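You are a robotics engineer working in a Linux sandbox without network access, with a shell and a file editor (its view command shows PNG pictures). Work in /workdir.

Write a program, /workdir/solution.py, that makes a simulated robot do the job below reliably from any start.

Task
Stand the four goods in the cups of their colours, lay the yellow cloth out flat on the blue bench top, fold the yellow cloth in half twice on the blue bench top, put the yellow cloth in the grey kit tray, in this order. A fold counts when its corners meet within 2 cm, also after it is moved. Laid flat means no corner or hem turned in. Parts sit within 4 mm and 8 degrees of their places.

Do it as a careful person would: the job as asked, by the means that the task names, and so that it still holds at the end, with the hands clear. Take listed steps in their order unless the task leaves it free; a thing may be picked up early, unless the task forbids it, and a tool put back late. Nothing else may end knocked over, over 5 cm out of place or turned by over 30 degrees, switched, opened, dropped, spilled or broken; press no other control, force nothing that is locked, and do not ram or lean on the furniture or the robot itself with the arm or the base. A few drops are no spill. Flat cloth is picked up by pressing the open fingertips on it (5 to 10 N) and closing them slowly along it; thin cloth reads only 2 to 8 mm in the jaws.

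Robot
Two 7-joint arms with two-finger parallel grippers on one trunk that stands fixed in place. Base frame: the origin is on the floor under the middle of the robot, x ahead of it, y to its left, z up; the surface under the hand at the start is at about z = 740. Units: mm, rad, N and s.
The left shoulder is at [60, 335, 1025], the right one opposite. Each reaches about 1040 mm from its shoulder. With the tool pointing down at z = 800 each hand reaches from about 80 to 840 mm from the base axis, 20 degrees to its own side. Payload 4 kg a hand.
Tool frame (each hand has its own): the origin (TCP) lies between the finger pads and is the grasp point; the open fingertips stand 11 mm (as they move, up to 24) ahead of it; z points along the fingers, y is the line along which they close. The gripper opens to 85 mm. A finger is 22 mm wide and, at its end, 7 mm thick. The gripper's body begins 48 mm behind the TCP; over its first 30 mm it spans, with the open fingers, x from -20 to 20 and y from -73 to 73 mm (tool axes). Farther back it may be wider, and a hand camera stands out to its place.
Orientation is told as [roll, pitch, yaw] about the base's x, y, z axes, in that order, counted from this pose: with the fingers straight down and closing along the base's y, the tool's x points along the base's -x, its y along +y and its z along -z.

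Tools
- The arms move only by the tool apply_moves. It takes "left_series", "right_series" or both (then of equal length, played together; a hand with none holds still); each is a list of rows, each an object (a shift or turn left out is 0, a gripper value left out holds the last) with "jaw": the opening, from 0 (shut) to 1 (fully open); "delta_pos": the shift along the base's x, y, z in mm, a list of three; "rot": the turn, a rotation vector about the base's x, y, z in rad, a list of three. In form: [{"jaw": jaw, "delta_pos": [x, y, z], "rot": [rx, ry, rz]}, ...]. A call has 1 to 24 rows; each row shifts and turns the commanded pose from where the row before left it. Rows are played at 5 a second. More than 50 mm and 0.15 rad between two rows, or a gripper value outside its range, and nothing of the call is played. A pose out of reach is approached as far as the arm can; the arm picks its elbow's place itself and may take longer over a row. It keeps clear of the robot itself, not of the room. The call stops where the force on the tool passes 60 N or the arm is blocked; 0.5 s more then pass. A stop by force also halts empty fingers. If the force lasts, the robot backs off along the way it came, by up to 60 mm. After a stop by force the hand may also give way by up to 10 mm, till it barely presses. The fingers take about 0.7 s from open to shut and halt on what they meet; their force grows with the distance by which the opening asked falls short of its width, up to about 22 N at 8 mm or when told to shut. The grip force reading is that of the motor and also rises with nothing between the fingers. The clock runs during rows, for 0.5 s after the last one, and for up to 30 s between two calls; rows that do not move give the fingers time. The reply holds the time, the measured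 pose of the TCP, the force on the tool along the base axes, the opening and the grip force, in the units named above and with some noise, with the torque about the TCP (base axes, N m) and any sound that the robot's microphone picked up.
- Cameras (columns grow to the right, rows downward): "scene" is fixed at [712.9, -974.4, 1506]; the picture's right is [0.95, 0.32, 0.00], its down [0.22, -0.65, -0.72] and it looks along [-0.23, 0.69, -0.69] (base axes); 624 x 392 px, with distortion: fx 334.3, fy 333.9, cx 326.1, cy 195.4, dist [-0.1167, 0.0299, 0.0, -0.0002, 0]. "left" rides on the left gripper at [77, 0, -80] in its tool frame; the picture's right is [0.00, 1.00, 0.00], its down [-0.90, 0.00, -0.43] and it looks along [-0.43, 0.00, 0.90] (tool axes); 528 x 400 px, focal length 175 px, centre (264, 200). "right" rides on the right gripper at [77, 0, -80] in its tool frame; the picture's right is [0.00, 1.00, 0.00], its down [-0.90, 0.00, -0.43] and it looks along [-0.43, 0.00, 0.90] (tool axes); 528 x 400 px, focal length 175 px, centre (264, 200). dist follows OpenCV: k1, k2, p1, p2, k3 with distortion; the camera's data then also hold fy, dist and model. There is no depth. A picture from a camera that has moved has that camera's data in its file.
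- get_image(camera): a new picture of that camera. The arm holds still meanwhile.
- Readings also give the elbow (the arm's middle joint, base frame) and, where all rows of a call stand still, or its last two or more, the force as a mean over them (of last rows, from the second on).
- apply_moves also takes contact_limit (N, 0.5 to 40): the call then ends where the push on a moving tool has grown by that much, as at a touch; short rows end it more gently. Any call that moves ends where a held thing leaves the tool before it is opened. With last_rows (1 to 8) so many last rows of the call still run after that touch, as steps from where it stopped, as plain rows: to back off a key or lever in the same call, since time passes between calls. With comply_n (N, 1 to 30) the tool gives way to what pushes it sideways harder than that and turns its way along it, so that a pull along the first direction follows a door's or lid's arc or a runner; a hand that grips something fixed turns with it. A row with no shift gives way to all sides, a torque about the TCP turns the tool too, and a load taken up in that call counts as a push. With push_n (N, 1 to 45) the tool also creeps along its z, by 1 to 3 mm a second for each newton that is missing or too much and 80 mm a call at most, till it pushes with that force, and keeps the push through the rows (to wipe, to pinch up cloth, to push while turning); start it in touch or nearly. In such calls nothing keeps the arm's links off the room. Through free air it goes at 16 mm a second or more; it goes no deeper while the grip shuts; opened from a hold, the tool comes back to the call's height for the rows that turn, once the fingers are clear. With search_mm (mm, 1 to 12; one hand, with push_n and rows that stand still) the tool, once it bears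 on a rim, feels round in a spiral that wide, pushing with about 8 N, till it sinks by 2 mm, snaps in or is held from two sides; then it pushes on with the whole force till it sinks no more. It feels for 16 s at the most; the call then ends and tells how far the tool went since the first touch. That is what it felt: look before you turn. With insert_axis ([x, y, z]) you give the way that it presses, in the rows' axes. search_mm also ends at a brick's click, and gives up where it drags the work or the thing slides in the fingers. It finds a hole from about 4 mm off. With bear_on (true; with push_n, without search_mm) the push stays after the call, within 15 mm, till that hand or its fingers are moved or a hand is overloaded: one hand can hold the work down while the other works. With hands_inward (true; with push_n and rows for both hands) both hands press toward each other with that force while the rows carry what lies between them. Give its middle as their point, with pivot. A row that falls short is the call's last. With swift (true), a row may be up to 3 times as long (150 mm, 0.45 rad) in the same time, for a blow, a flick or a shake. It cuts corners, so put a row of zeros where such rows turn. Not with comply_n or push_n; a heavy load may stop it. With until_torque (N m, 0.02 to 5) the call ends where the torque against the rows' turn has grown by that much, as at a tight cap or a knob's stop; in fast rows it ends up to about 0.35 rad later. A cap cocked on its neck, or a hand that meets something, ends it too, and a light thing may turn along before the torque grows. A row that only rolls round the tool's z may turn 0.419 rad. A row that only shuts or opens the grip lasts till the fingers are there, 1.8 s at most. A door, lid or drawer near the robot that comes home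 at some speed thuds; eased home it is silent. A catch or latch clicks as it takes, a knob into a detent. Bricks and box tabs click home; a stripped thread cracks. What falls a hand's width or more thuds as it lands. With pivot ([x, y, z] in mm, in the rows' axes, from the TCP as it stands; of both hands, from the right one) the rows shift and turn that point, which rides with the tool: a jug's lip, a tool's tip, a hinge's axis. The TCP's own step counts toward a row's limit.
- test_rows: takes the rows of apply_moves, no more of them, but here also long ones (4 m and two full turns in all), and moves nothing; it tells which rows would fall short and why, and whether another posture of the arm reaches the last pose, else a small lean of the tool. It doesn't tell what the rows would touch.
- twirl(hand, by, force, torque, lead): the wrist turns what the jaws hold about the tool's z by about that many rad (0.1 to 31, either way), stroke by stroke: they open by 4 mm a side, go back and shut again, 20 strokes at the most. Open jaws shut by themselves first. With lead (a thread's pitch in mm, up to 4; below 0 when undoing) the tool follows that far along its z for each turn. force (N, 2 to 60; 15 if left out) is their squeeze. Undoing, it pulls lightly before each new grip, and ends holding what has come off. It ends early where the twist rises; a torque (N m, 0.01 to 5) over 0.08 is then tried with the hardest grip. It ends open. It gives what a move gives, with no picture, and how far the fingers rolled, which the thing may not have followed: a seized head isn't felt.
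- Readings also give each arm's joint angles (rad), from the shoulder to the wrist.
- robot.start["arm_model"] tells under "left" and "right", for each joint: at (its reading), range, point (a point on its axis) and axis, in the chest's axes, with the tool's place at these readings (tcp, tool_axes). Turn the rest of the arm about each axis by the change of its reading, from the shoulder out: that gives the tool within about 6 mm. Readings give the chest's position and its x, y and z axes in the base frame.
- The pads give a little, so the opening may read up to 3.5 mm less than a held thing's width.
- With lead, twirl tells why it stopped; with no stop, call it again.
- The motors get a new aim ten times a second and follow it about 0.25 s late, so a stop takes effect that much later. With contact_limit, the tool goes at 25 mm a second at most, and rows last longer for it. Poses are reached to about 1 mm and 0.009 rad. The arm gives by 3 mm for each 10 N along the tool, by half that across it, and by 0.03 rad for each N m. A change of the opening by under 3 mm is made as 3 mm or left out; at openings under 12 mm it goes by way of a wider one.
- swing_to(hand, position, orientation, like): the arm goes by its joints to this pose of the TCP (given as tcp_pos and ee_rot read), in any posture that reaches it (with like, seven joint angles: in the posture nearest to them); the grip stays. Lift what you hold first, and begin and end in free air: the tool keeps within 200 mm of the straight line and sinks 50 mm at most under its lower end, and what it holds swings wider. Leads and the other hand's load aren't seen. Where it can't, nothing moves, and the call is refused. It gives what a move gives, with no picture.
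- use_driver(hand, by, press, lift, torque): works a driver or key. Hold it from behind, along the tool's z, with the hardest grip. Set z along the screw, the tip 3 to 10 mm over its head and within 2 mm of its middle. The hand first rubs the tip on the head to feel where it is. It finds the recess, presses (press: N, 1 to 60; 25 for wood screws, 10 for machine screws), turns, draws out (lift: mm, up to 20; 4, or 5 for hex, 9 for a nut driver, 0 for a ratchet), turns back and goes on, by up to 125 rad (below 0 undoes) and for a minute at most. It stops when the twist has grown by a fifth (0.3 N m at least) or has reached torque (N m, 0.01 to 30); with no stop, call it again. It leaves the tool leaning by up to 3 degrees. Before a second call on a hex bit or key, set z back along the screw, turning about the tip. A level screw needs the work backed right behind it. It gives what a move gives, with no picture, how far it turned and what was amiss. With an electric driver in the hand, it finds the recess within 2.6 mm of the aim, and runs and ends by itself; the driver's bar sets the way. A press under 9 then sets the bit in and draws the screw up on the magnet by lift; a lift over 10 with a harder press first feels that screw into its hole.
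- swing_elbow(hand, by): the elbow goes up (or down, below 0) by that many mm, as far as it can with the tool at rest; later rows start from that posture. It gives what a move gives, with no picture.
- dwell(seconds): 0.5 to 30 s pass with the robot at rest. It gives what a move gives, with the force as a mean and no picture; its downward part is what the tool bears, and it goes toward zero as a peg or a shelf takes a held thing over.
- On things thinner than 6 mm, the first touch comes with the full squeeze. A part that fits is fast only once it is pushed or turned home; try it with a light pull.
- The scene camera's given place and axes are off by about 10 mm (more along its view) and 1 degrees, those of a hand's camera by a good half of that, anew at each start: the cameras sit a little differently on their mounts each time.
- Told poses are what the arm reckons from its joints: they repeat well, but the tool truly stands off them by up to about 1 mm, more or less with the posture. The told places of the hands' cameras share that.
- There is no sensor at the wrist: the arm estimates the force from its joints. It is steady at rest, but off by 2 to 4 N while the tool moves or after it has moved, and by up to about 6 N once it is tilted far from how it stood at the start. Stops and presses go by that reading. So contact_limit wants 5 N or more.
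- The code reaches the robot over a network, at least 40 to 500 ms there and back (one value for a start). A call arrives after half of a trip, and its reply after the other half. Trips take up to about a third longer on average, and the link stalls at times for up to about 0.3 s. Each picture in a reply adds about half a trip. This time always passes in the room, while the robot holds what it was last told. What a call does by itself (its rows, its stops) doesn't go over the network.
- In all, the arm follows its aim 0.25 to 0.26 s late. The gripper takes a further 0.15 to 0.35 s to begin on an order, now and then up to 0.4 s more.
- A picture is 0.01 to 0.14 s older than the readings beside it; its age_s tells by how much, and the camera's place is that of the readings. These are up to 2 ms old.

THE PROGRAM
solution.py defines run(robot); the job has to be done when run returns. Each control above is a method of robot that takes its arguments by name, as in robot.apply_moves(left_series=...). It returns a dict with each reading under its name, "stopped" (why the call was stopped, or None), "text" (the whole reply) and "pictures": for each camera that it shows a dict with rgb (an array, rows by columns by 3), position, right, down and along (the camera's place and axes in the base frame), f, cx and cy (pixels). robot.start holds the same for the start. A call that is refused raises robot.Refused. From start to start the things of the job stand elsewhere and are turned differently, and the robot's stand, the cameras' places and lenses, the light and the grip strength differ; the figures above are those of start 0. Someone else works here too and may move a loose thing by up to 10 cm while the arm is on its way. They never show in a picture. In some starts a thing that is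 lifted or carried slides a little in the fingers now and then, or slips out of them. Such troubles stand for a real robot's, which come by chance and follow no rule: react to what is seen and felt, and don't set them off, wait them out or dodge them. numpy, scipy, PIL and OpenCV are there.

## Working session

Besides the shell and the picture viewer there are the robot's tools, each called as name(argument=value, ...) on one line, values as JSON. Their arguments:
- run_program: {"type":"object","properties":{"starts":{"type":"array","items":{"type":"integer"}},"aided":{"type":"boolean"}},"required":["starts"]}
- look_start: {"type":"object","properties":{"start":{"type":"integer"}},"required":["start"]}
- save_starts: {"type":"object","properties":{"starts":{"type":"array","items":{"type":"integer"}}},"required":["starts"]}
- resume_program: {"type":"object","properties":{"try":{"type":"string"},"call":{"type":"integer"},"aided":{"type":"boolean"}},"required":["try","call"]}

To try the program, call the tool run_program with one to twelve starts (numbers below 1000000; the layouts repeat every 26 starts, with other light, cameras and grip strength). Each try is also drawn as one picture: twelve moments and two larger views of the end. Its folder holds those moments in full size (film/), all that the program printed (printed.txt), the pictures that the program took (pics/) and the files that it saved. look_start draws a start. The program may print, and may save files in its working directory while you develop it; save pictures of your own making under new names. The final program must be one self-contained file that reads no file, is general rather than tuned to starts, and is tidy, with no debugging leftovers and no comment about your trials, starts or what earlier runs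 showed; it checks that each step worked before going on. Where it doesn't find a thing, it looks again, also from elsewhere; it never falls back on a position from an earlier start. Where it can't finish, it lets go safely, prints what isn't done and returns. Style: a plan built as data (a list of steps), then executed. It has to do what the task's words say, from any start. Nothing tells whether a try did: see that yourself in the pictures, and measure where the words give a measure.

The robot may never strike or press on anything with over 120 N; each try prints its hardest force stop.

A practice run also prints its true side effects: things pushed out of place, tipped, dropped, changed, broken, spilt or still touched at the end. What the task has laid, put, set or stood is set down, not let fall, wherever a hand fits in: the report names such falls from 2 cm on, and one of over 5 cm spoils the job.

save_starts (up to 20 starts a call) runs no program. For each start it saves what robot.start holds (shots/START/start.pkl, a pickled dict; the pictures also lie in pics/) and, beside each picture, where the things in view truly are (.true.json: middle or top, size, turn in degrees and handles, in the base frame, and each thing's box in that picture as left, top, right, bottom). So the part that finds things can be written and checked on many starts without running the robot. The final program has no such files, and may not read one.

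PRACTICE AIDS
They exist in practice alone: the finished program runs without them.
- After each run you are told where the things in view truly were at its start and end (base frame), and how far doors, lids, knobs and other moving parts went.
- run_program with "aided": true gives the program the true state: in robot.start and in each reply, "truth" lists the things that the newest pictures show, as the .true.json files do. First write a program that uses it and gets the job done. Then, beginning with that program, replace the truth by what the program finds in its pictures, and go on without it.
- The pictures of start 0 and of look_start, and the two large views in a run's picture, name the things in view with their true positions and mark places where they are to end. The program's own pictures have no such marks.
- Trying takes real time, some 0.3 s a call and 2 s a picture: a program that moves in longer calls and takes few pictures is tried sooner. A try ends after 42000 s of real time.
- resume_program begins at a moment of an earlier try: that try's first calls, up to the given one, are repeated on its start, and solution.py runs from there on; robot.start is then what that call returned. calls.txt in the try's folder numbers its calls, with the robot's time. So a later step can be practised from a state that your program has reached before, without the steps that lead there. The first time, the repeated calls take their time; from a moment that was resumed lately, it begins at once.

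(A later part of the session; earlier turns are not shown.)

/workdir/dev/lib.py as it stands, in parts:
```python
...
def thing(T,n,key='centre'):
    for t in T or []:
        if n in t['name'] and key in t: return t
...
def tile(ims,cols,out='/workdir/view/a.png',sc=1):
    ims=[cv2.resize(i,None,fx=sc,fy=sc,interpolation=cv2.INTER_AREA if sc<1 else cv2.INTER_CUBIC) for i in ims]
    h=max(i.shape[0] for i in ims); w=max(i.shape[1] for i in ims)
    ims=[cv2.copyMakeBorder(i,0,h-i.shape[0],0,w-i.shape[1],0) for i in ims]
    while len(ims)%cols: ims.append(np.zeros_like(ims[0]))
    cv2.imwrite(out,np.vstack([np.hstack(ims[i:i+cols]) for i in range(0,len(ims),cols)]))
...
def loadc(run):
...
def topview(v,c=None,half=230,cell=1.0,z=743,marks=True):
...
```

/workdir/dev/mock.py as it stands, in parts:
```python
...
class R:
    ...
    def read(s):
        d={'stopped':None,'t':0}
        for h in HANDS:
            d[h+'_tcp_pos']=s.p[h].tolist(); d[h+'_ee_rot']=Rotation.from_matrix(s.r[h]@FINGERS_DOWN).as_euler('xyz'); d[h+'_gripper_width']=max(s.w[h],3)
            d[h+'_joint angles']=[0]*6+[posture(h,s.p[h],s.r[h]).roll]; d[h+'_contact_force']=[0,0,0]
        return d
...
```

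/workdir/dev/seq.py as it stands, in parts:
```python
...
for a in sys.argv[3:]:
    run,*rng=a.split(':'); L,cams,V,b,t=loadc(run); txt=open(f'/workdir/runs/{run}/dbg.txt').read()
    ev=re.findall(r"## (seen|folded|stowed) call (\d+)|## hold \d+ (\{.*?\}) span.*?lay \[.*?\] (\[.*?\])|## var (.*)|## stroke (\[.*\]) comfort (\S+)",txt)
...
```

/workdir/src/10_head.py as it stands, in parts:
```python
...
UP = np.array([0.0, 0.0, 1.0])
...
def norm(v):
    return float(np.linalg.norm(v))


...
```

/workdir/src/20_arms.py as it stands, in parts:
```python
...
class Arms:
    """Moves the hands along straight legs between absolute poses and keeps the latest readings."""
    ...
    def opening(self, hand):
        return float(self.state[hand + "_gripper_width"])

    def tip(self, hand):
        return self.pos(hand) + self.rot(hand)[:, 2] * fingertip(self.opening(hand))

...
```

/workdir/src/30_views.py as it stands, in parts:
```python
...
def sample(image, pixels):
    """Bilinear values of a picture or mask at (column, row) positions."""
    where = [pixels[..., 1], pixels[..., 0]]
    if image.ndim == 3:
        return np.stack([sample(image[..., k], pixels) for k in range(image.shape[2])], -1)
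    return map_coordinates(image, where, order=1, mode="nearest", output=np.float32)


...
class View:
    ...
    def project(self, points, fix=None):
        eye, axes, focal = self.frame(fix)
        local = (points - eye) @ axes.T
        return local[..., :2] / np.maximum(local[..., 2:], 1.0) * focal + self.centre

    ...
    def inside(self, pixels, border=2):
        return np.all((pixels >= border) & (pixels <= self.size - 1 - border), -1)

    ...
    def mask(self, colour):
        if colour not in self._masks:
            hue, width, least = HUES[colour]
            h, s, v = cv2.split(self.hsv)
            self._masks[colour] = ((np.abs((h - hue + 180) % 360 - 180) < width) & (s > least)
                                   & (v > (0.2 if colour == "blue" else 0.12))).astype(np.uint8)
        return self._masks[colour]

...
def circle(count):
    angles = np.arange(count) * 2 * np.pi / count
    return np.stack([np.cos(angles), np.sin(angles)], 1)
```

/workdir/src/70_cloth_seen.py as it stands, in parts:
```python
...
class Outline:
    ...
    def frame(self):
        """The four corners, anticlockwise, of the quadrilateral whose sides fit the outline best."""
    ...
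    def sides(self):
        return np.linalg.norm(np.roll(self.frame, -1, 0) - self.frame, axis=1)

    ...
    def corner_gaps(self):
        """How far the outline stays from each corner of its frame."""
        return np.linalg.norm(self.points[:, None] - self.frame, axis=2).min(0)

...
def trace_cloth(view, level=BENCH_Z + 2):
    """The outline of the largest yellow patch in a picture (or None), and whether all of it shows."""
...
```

View /workdir/view/a.png

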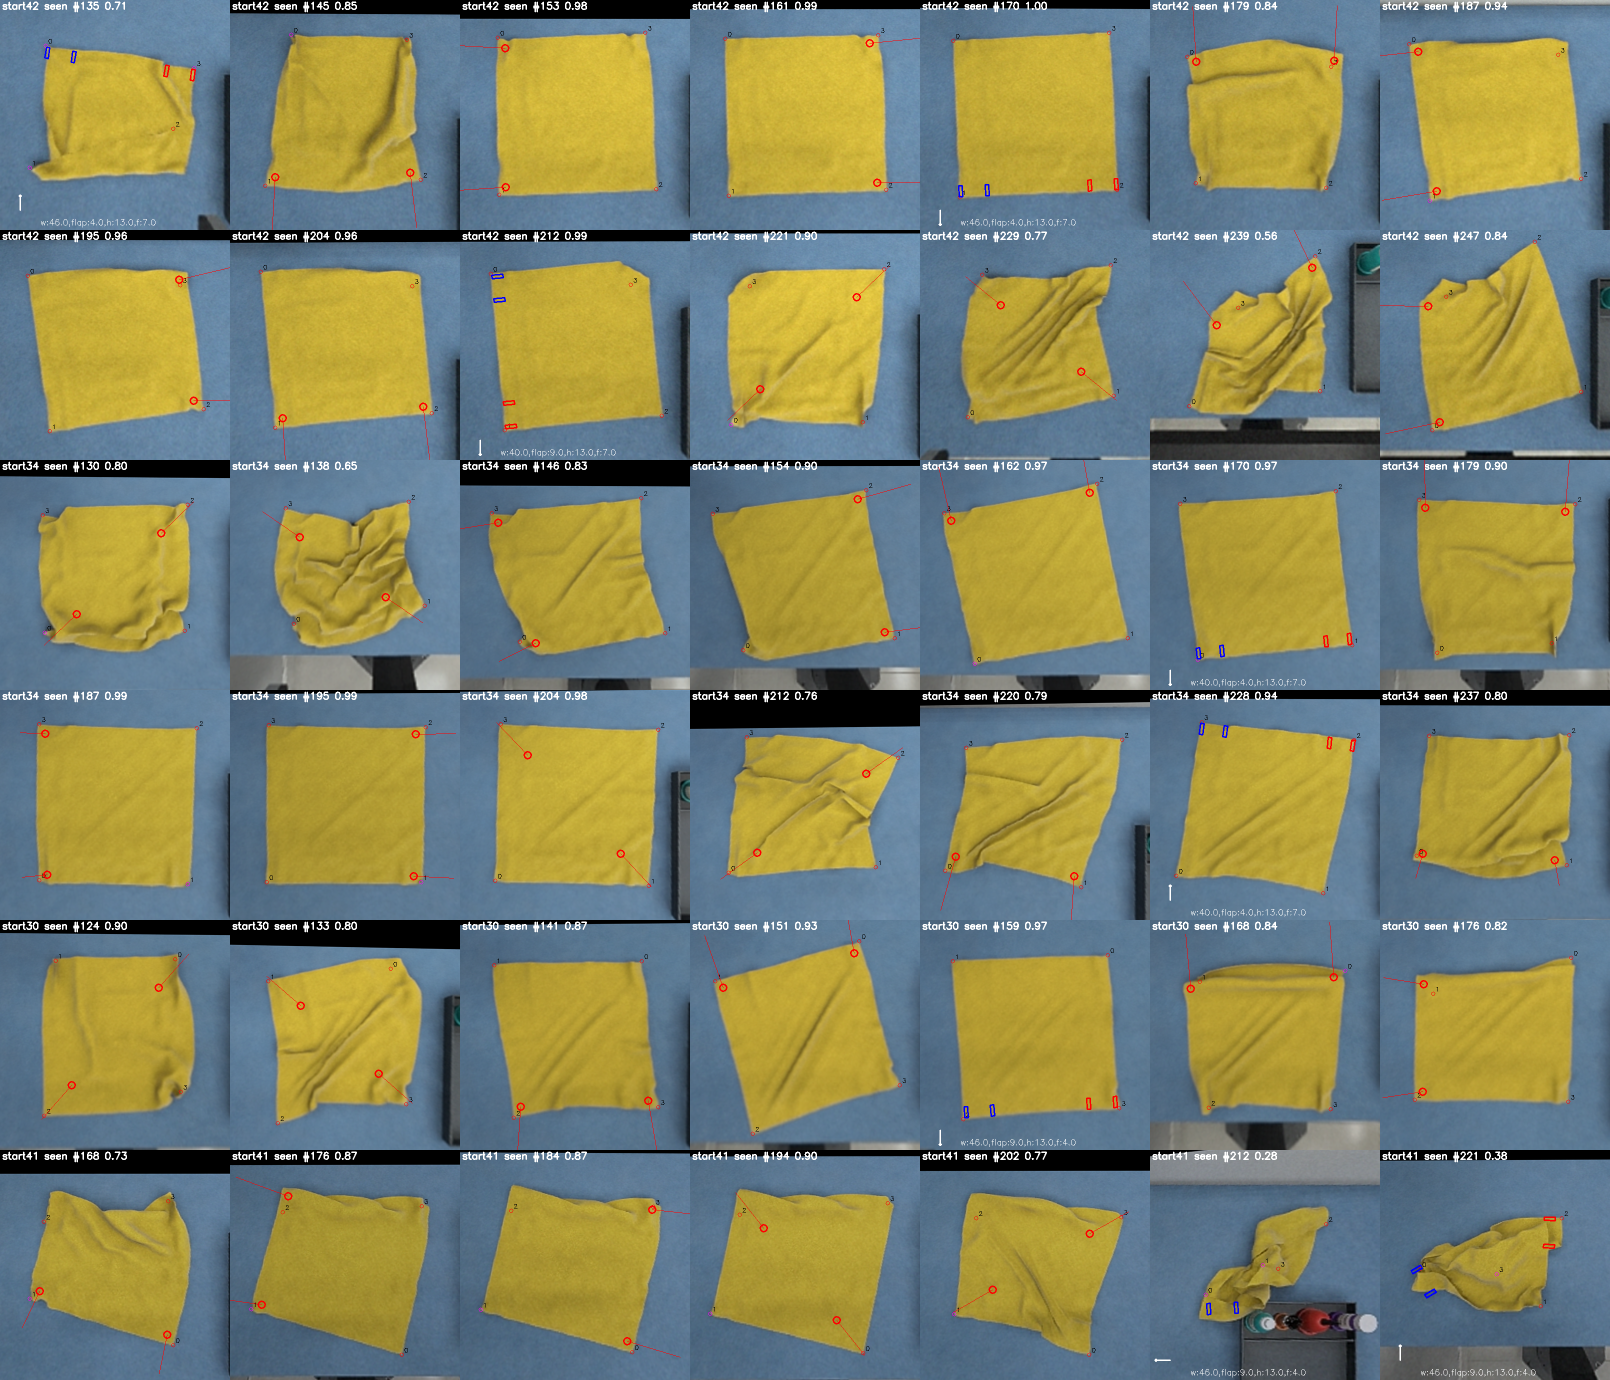

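```bash
cd /workdir && for s in 30 40; do grep -m1 -B40 "was not found" runs/020_start$s/dbg.txt | grep -A5 "## stroke" | tail -6 | cut -c1-190; done; grep -B16 -m1 "open 0.13" runs/020_start41/dbg.txt | grep -A5 "## stroke" | cut -c1-190;  grep -B16 -m1 "open 0.31" runs/020_start26/dbg.txt | grep -A5 "## stroke" | cut -c1-190; echo; grep -A5 "## stroke" runs/020_start42/dbg.txt | head -20 | cut -c1-150; python3 dev/seq.py 8 0.45 020_start29:1:17 020_start38:1:17 020_start26:1:9
```

```text
## stroke [[[489, -77], [417, -131]], [[672, 60], [744, 115]]] comfort 63.88 [0.04, 0.0]
196 t418.6 mv13  l[671, 61, 809] w0.0 F[0, 0, -2] e221 r[490, -78, 810] w0.0 F[0, 0, -1] e-297 
197 t419.6 mv2  l[671, 60, 769] w0.0 F[0, -1, 1] e218 r[489, -76, 768] w0.0 F[0, 1, 0] e-281 
198 t420.4 mv1 {'push_n': 4.0} l[671, 60, 768] w0.0 F[0, -2, 1] e218 r[489, -77, 767] w0.0 F[-1, 1, 1] e-281 
199 t422.2 mv6 {'push_n': 4.0} l[735, 102, 765] w0.0 F[-15, -12, 8] e237 r[425, -125, 766] w0.0 F[13, 8, 1] e-300 
200 t423.2 mv2  l[735, 103, 817] w0.0 F[-13, -11, -2] e236 r[424, -126, 826] w0.0 F[13, 9, -2] e-326 
## stroke [[[427, 127], [361, 188]], [[643, -72], [709, -133]]] comfort 68.76 [0.04, 0.0]
120 t304.0 mv14  l[428, 127, 810] w0.0 F[0, 0, 0] e189 r[643, -72, 809] w0.0 F[-2, 1, 0] e-252 
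121 t305.3 mv2  l[428, 126, 769] w0.0 F[0, 1, -1] e179 r[643, -73, 769] w0.0 F[1, 1, 3] e-249 
122 t306.5 mv1 {'push_n': 7.0} l[427, 126, 766] w0.0 F[0, 1, 1] e178 r[643, -72, 767] w0.0 F[1, 2, 2] e-249 
123 t308.8 mv7 {'push_n': 7.0} l[367, 184, 766] w0.0 F[8, -8, 6] e214 r[707, -129, 765] w0.0 F[-5, 5, 8] e-275 
124 t310.1 mv2  l[365, 186, 822] w0.0 F[7, -5, -2] e233 r[704, -129, 818] w0.0 F[-5, 5, -1] e-275 
## stroke [[[402, -69], [327, -120]], [[598, 65], [672, 116]]] comfort 59.82 [0.0, 0.0]
174 t428.2 mv13  l[598, 65, 809] w0.0 F[1, 1, 0] e217 r[402, -70, 810] w0.0 F[0, -1, 2] e-321 
175 t429.3 mv2  l[598, 64, 769] w0.0 F[0, 0, 1] e209 r[402, -68, 769] w0.0 F[0, -1, 1] e-310 
176 t430.0 mv1 {'push_n': 7.0} l[598, 65, 765] w0.0 F[1, 0, -1] e209 r[401, -68, 767] w0.0 F[0, -1, 1] e-309 
177 t432.0 mv7 {'push_n': 7.0} l[662, 101, 765] w0.0 F[-18, -11, 10] e236 r[336, -112, 766] w0.0 F[16, 8, 4] e-312 
178 t432.9 mv2  l[661, 103, 816] w0.0 F[-14, -10, -1] e240 r[335, -113, 824] w0.0 F[16, 8, 1] e-346 

## stroke [[[440, 175], [385, 183], [330, 181]], [[449, -95], [394, -106], [339, -108]]] comfort 57.53 [0.08, 0.0]
146 t370.8 mv16  l[440, 175, 809] w0.0 F[-1, -1, 0] e329 r[448, -95, 809] w0.0 F[-1, 1, 0] e-258 
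147 t372.0 mv2  l[441, 174, 770] w0.0 F[0, -2, 0] e317 r[449, -95, 769] w0.0 F[-1, 0, 2] e-246 
148 t372.9 mv1 {'push_n': 7.0} l[441, 174, 768] w0.0 F[0, -2, 0] e317 r[449, -96, 768] w0.0 F[0, 1, 2] e-245 
149 t375.3 mv8 {'push_n': 7.0} l[332, 180, 766] w0.0 F[2, -2, 3] e288 r[340, -107, 766] w0.0 F[2, 3, 5] e-221 
150 t376.4 mv2  l[331, 181, 824] w0.0 F[0, -1, -2] e322 r[339, -109, 823] w0.0 F[1, 2, 0] e-260 
--
## stroke [[[611, 179], [616, 234], [616, 289]], [[333, 178], [327, 233], [327, 288]]] comfort 80.00 [0.0, 0.0]
154 t385.8 mv17  l[610, 178, 810] w0.0 F[0, 0, -1] e297 r[334, 178, 810] w0.0 F[1, 2, 0] e-40 
155 t386.9 mv2  l[611, 178, 769] w0.0 F[-1, 0, -1] e292 r[334, 178, 769] w0.0 F[-2, 3, 1] e-27 
156 t387.9 mv1 {'push_n': 7.0} l[611, 179, 766] w0.0 F[0, 0, -1] e292 r[334, 177, 767] w0.0 F[-2, 4, 1] e-27 
157 t390.2 mv8 {'push_n': 7.0} l[617, 286, 765] w0.0 F[-2, -5, 7] e359 r[331, 287, 766] w0.0 F[2, -1, 6] e26 
158 t391.5 mv2  l[616, 289, 821] w0.0 F[-1, 0, -2] e361 r[328, 286, 820] w0.0 F[-1, 1, -1] e15 
--
## stroke [[[342, -2], [340, -57], [343, -112]], [[621, 13], [629, -42], [631, -97]]] comfort 80.00 [0.0, 0.0]
162 t400.6 mv13  l[365, 65, 989] w0.0 F[1, 0, 0] e314 r[532, -182, 962] w0.0 F[-2, 1, 0] e-286 
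163 t404.1 mv13  l[342, -3, 808] w0.0 F[0, -2, -1] e245 r[620, 14, 808] w0.0 F[0, 1, 0] e-146 
164 t405.4 mv2  l[342, -2, 769] w0.0 F[-1, -1, -2] e228 r[622, 13, 770] w0.0 F[-1, -1, 0] e-140 
165 t406.3 mv1 {'push_n': 7.0} l[342, -2, 766] w0.0 F[-1, 0, -2] e227 r[622, 13, 767] w0.0 F[-1, 0, 1] e-140 
166 t408.7 mv8 {'push_n': 7.0} l[344, -112, 765] w0.0 F[2, 0, 7] e149 r[632, -94, 766] w0.0 F[1, 6, 7] e-202 
```

View /workdir/view/a.png

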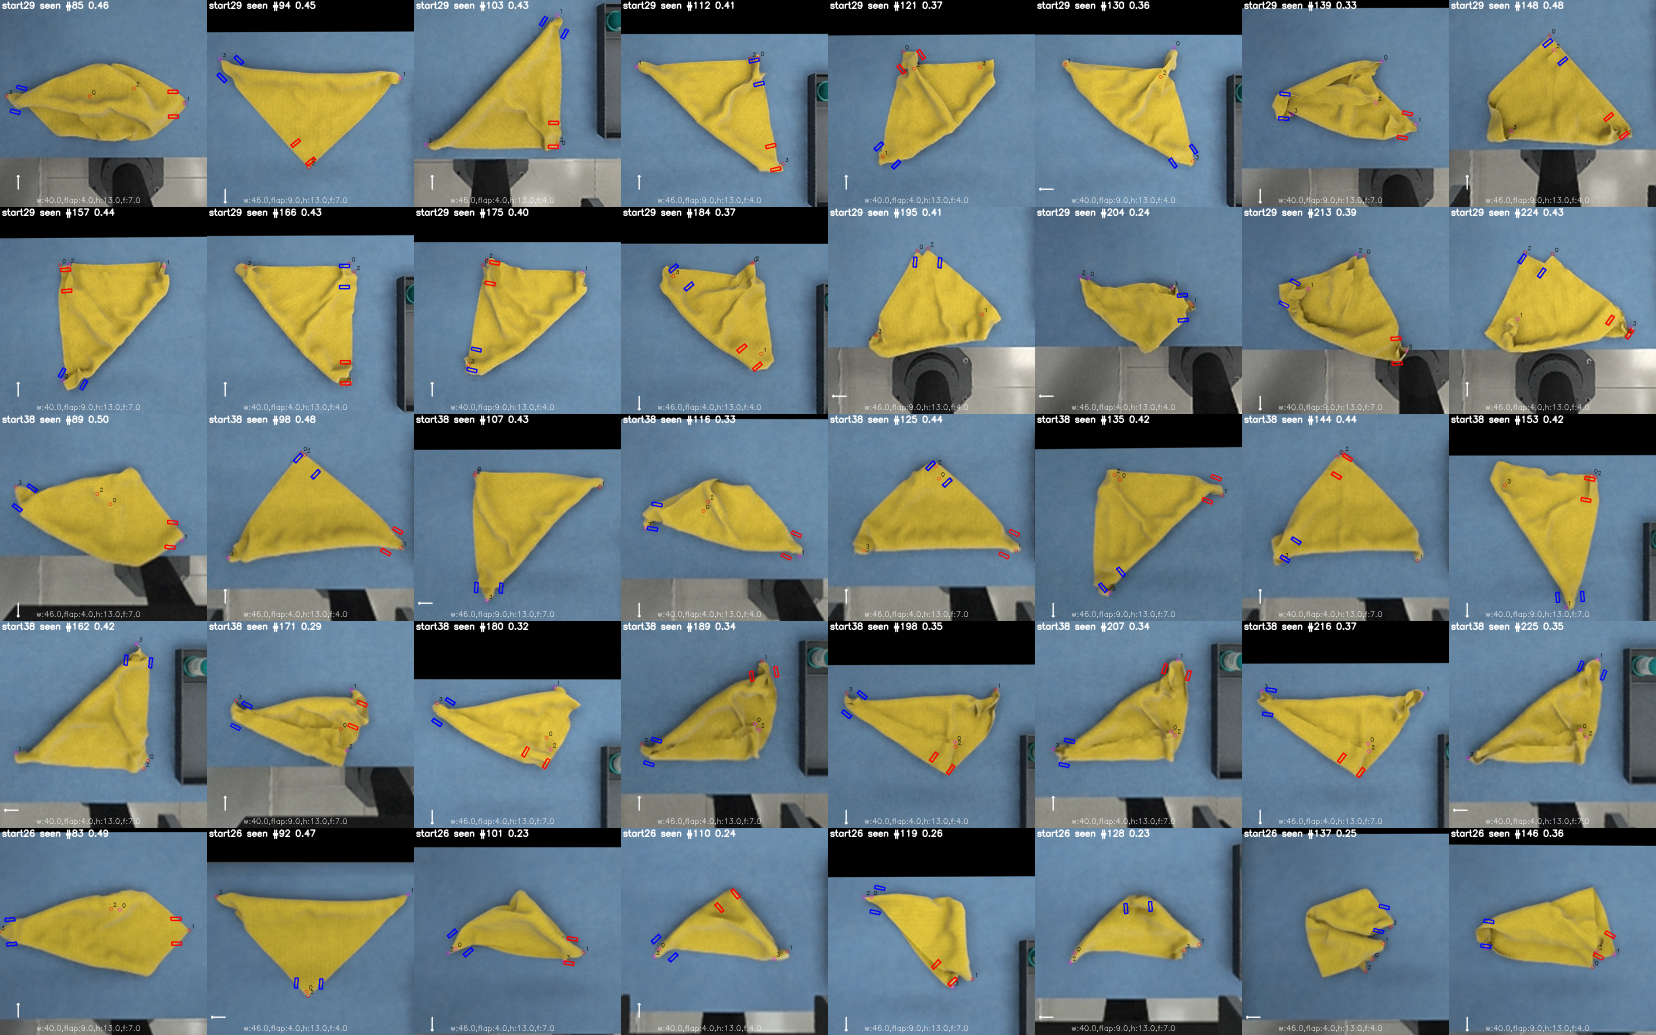

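```bash
cd /workdir
cat > dev/t_flat.py <<'E'
import sys,re; sys.path.insert(0,'/workdir/dev'); from lib import *
lo=float(sys.argv[1])
for d in sorted(sum([glob.glob(f'/workdir/runs/{a}*') for a in sys.argv[2:]],[])):
    run=os.path.basename(d); L,cams,V,b,t=loadc(run); txt=open(d+'/dbg.txt').read()
    for m in re.findall(r'## seen call (\d+)',txt):
        v=[v for v in V if v.i<=int(m)][-1]; o,_=trace_cloth(v); T=thing(v.truth,'cloth')
        if not o or not T or o.spread<lo: continue
        c=np.array(T['own_corners']); err=np.linalg.norm(o.frame[:,None]-c[:,:2],axis=2).min(1)
        print(run[4:],m,'%.2f'%o.spread,T['lies_open'],int(T['top_z']),'sides',o.sides.round().astype(int),'true',np.linalg.norm(c-np.roll(c,1,0),axis=1).round().astype(int),'gaps',o.corner_gaps.round().astype(int),'err',err.round().astype(int),'rag %.0f'%o.raggedness)
E
python3 dev/t_flat.py 0.925 020
```

```text
start26 256 0.93 0.92 765 sides [312 314 280 312] true [315 310 261 263] gaps [ 4  2  3 16] err [ 4  2  6 59] rag 12
start30 151 0.93 0.93 754 sides [302 293 305 313] true [300 300 314 310] gaps [1 5 6 5] err [ 2 11  2  4] rag 7
start30 159 0.97 0.98 748 sides [307 305 315 315] true [309 312 317 314] gaps [1 1 6 4] err [3 6 1 2] rag 4
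start34 162 0.97 0.96 756 sides [309 312 316 305] true [302 304 313 312] gaps [1 3 1 5] err [8 2 4 7] rag 4
start34 170 0.97 0.96 756 sides [308 305 315 314] true [308 304 308 312] gaps [2 3 2 4] err [8 1 4 6] rag 4
start34 187 0.99 0.98 750 sides [313 319 315 307] true [312 295 310 315] gaps [7 1 4 7] err [10  2  5  6] rag 5
start34 195 0.99 0.99 750 sides [310 318 316 312] true [313 305 307 314] gaps [7 0 3 3] err [9 3 5 4] rag 5
start34 204 0.98 0.97 749 sides [308 317 315 309] true [312 305 311 315] gaps [4 1 3 3] err [3 3 4 3] rag 3
start34 228 0.94 0.93 749 sides [306 318 302 295] true [311 295 310 306] gaps [ 1 11  4  2] err [ 9 10  3 10] rag 11
start41 275 4.49 0.13 1222 sides [ 456 1592  304 1428] true [139 303 312 191] gaps [ 74 100  46  33] err [1333 1634  152   61] rag 80
start41 293 4.34 0.13 1222 sides [ 375 1600  283 1472] true [145 303 312 191] gaps [53 79 44 42] err [1397 1603  142   95] rag 73
start41 312 4.30 0.13 1222 sides [ 376 1580  292 1479] true [135 307 308 180] gaps [52 79 49 64] err [1390 1592  130   90] rag 60
start41 327 4.30 0.13 1222 sides [ 373 1569  306 1474] true [138 306 308 180] gaps [48 78 61 63] err [1385 1596  146   86] rag 69
start41 342 4.16 0.13 1223 sides [ 363 1541  290 1420] true [138 305 309 180] gaps [53 72 60 49] err [1361 1558  144   94] rag 72
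start42 153 0.98 0.98 751 sides [316 315 309 313] true [294 313 315 314] gaps [ 5  3 10  6] err [2 1 8 7] rag 8
start42 161 0.99 0.99 750 sides [316 312 315 314] true [306 314 316 310] gaps [2 3 9 4] err [1 1 7 2] rag 7
start42 170 1.00 1.0 748 sides [316 316 315 313] true [312 313 315 315] gaps [2 3 3 3] err [1 1 1 2] rag 2
start42 187 0.94 0.93 758 sides [309 278 318 318] true [299 313 304 252] gaps [4 4 5 6] err [ 3  3 34  5] rag 5
start42 195 0.96 0.95 756 sides [313 280 320 325] true [306 314 310 251] gaps [ 3  3  6 12] err [ 0  3 34 11] rag 9
start42 204 0.96 0.95 756 sides [315 284 317 321] true [304 313 315 258] gaps [ 2  2  7 10] err [ 1  2 32  8] rag 7
start42 212 0.99 0.99 751 sides [315 314 313 316] true [281 314 315 270] gaps [ 2  1 30  3] err [ 0  3 60  2] rag 22
start42 255 0.95 0.95 751 sides [315 300 306 311] true [281 311 306 261] gaps [ 6  5  1 29] err [ 5  2  7 57] rag 21
start42 264 0.97 0.96 751 sides [313 313 309 306] true [279 313 316 267] gaps [ 4  4  0 26] err [ 3  1  4 54] rag 19
```

```bash
cd /workdir && cat > dev/zoom.py <<'E'
# usage: zoom.py cols RUN call:corner ... : close top views of a true corner
import sys,re; sys.path.insert(0,'/workdir/dev'); from lib import *
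ims=[]
for a in sys.argv[2:]:
    if '_' in a: run=a; L,cams,V,b,t=loadc(run); continue
    i,k=map(int,a.split(':')); v=[v for v in V if v.i<=i][-1]; T=thing(v.truth,'cloth'); p=np.array(T['own_corners'][k])
    im=topview(v,c=p[:2],half=65,cell=0.5); g=cv2.cvtColor(im,cv2.COLOR_BGR2GRAY).astype(float); m=np.median(g[g>np.percentile(g,55)])
    im=np.clip(im*(np.clip(1+2.2*(g-m)/m,0.3,1.5)/np.maximum(g/m,0.2)*(g>0.72*m)+(g<=0.72*m))[...,None],0,255).astype('uint8')
    cv2.putText(im,f'{run[9:]} #{v.i} c{k} z{int(p[2])}',(4,16),0,0.5,(255,255,255),1); ims.append(im)
tile(ims,int(sys.argv[1]))
E
python3 dev/zoom.py 6 020_start42 179:3 187:3 204:3 212:3 221:3 264:3 020_start29 94:0 103:0 139:0 148:0 213:0 224:0 020_start41 168:2 176:2 194:2 020_start26 239:0 248:0 256:0
```

```text
(no output)
```

View /workdir/view/a.png

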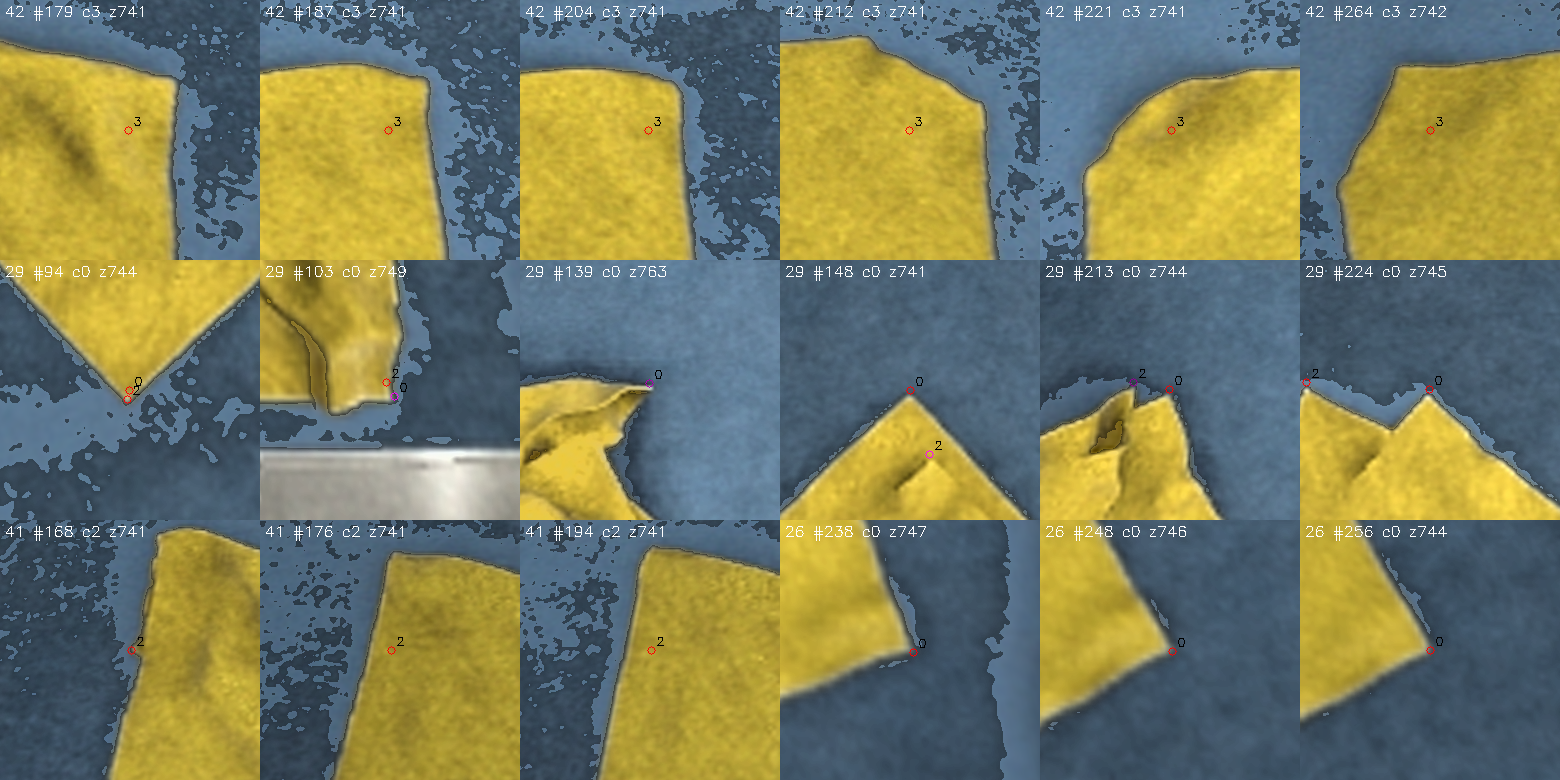

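```bash
cd /workdir && cat > dev/t_sag.py <<'E'
import sys,re; sys.path.insert(0,'/workdir/dev'); from lib import *
ims=[]
for run in sys.argv[1:]:
    L,cams,V,b,t=loadc(run); txt=open(f'/workdir/runs/{run}/dbg.txt').read()
    for m in re.findall(r'## hanging call (\d+)',txt)[1:7]:
        v=[v for v in V if v.i<=int(m)][-1]; A=Arms.__new__(Arms); A.state=v.state
        if A.opening('right')>20: continue
        a,c=A.tip('left'),A.tip('right'); im=bgr(v); out=[]
        for sh in (0.3,0.4,0.5):
            d=np.arange(0,120,2.); px=v.project(a+sh*(c-a)-d[:,None]*UP); y=sample(v.mask('yellow'),px)>0.5
            out.append(int(d[np.argmax(y)]) if y.any() and v.inside(px[0]) else -1)
            for p in px[::10]: cv2.circle(im,tuple(map(int,p)),2,(0,0,255),-1)
        cv2.line(im,tuple(map(int,v.project(a))),tuple(map(int,v.project(c))),(255,255,255),1)
        cv2.putText(im,f'{run[9:]} #{v.i} span {norm(a-c):.0f} sag {out}',(4,22),0,0.75,(255,255,255),2); ims.append(im)
tile(ims,5,sc=0.6)
E
python3 dev/t_sag.py 019_start27 019_start35 019_start32
```

```text
(no output)
```

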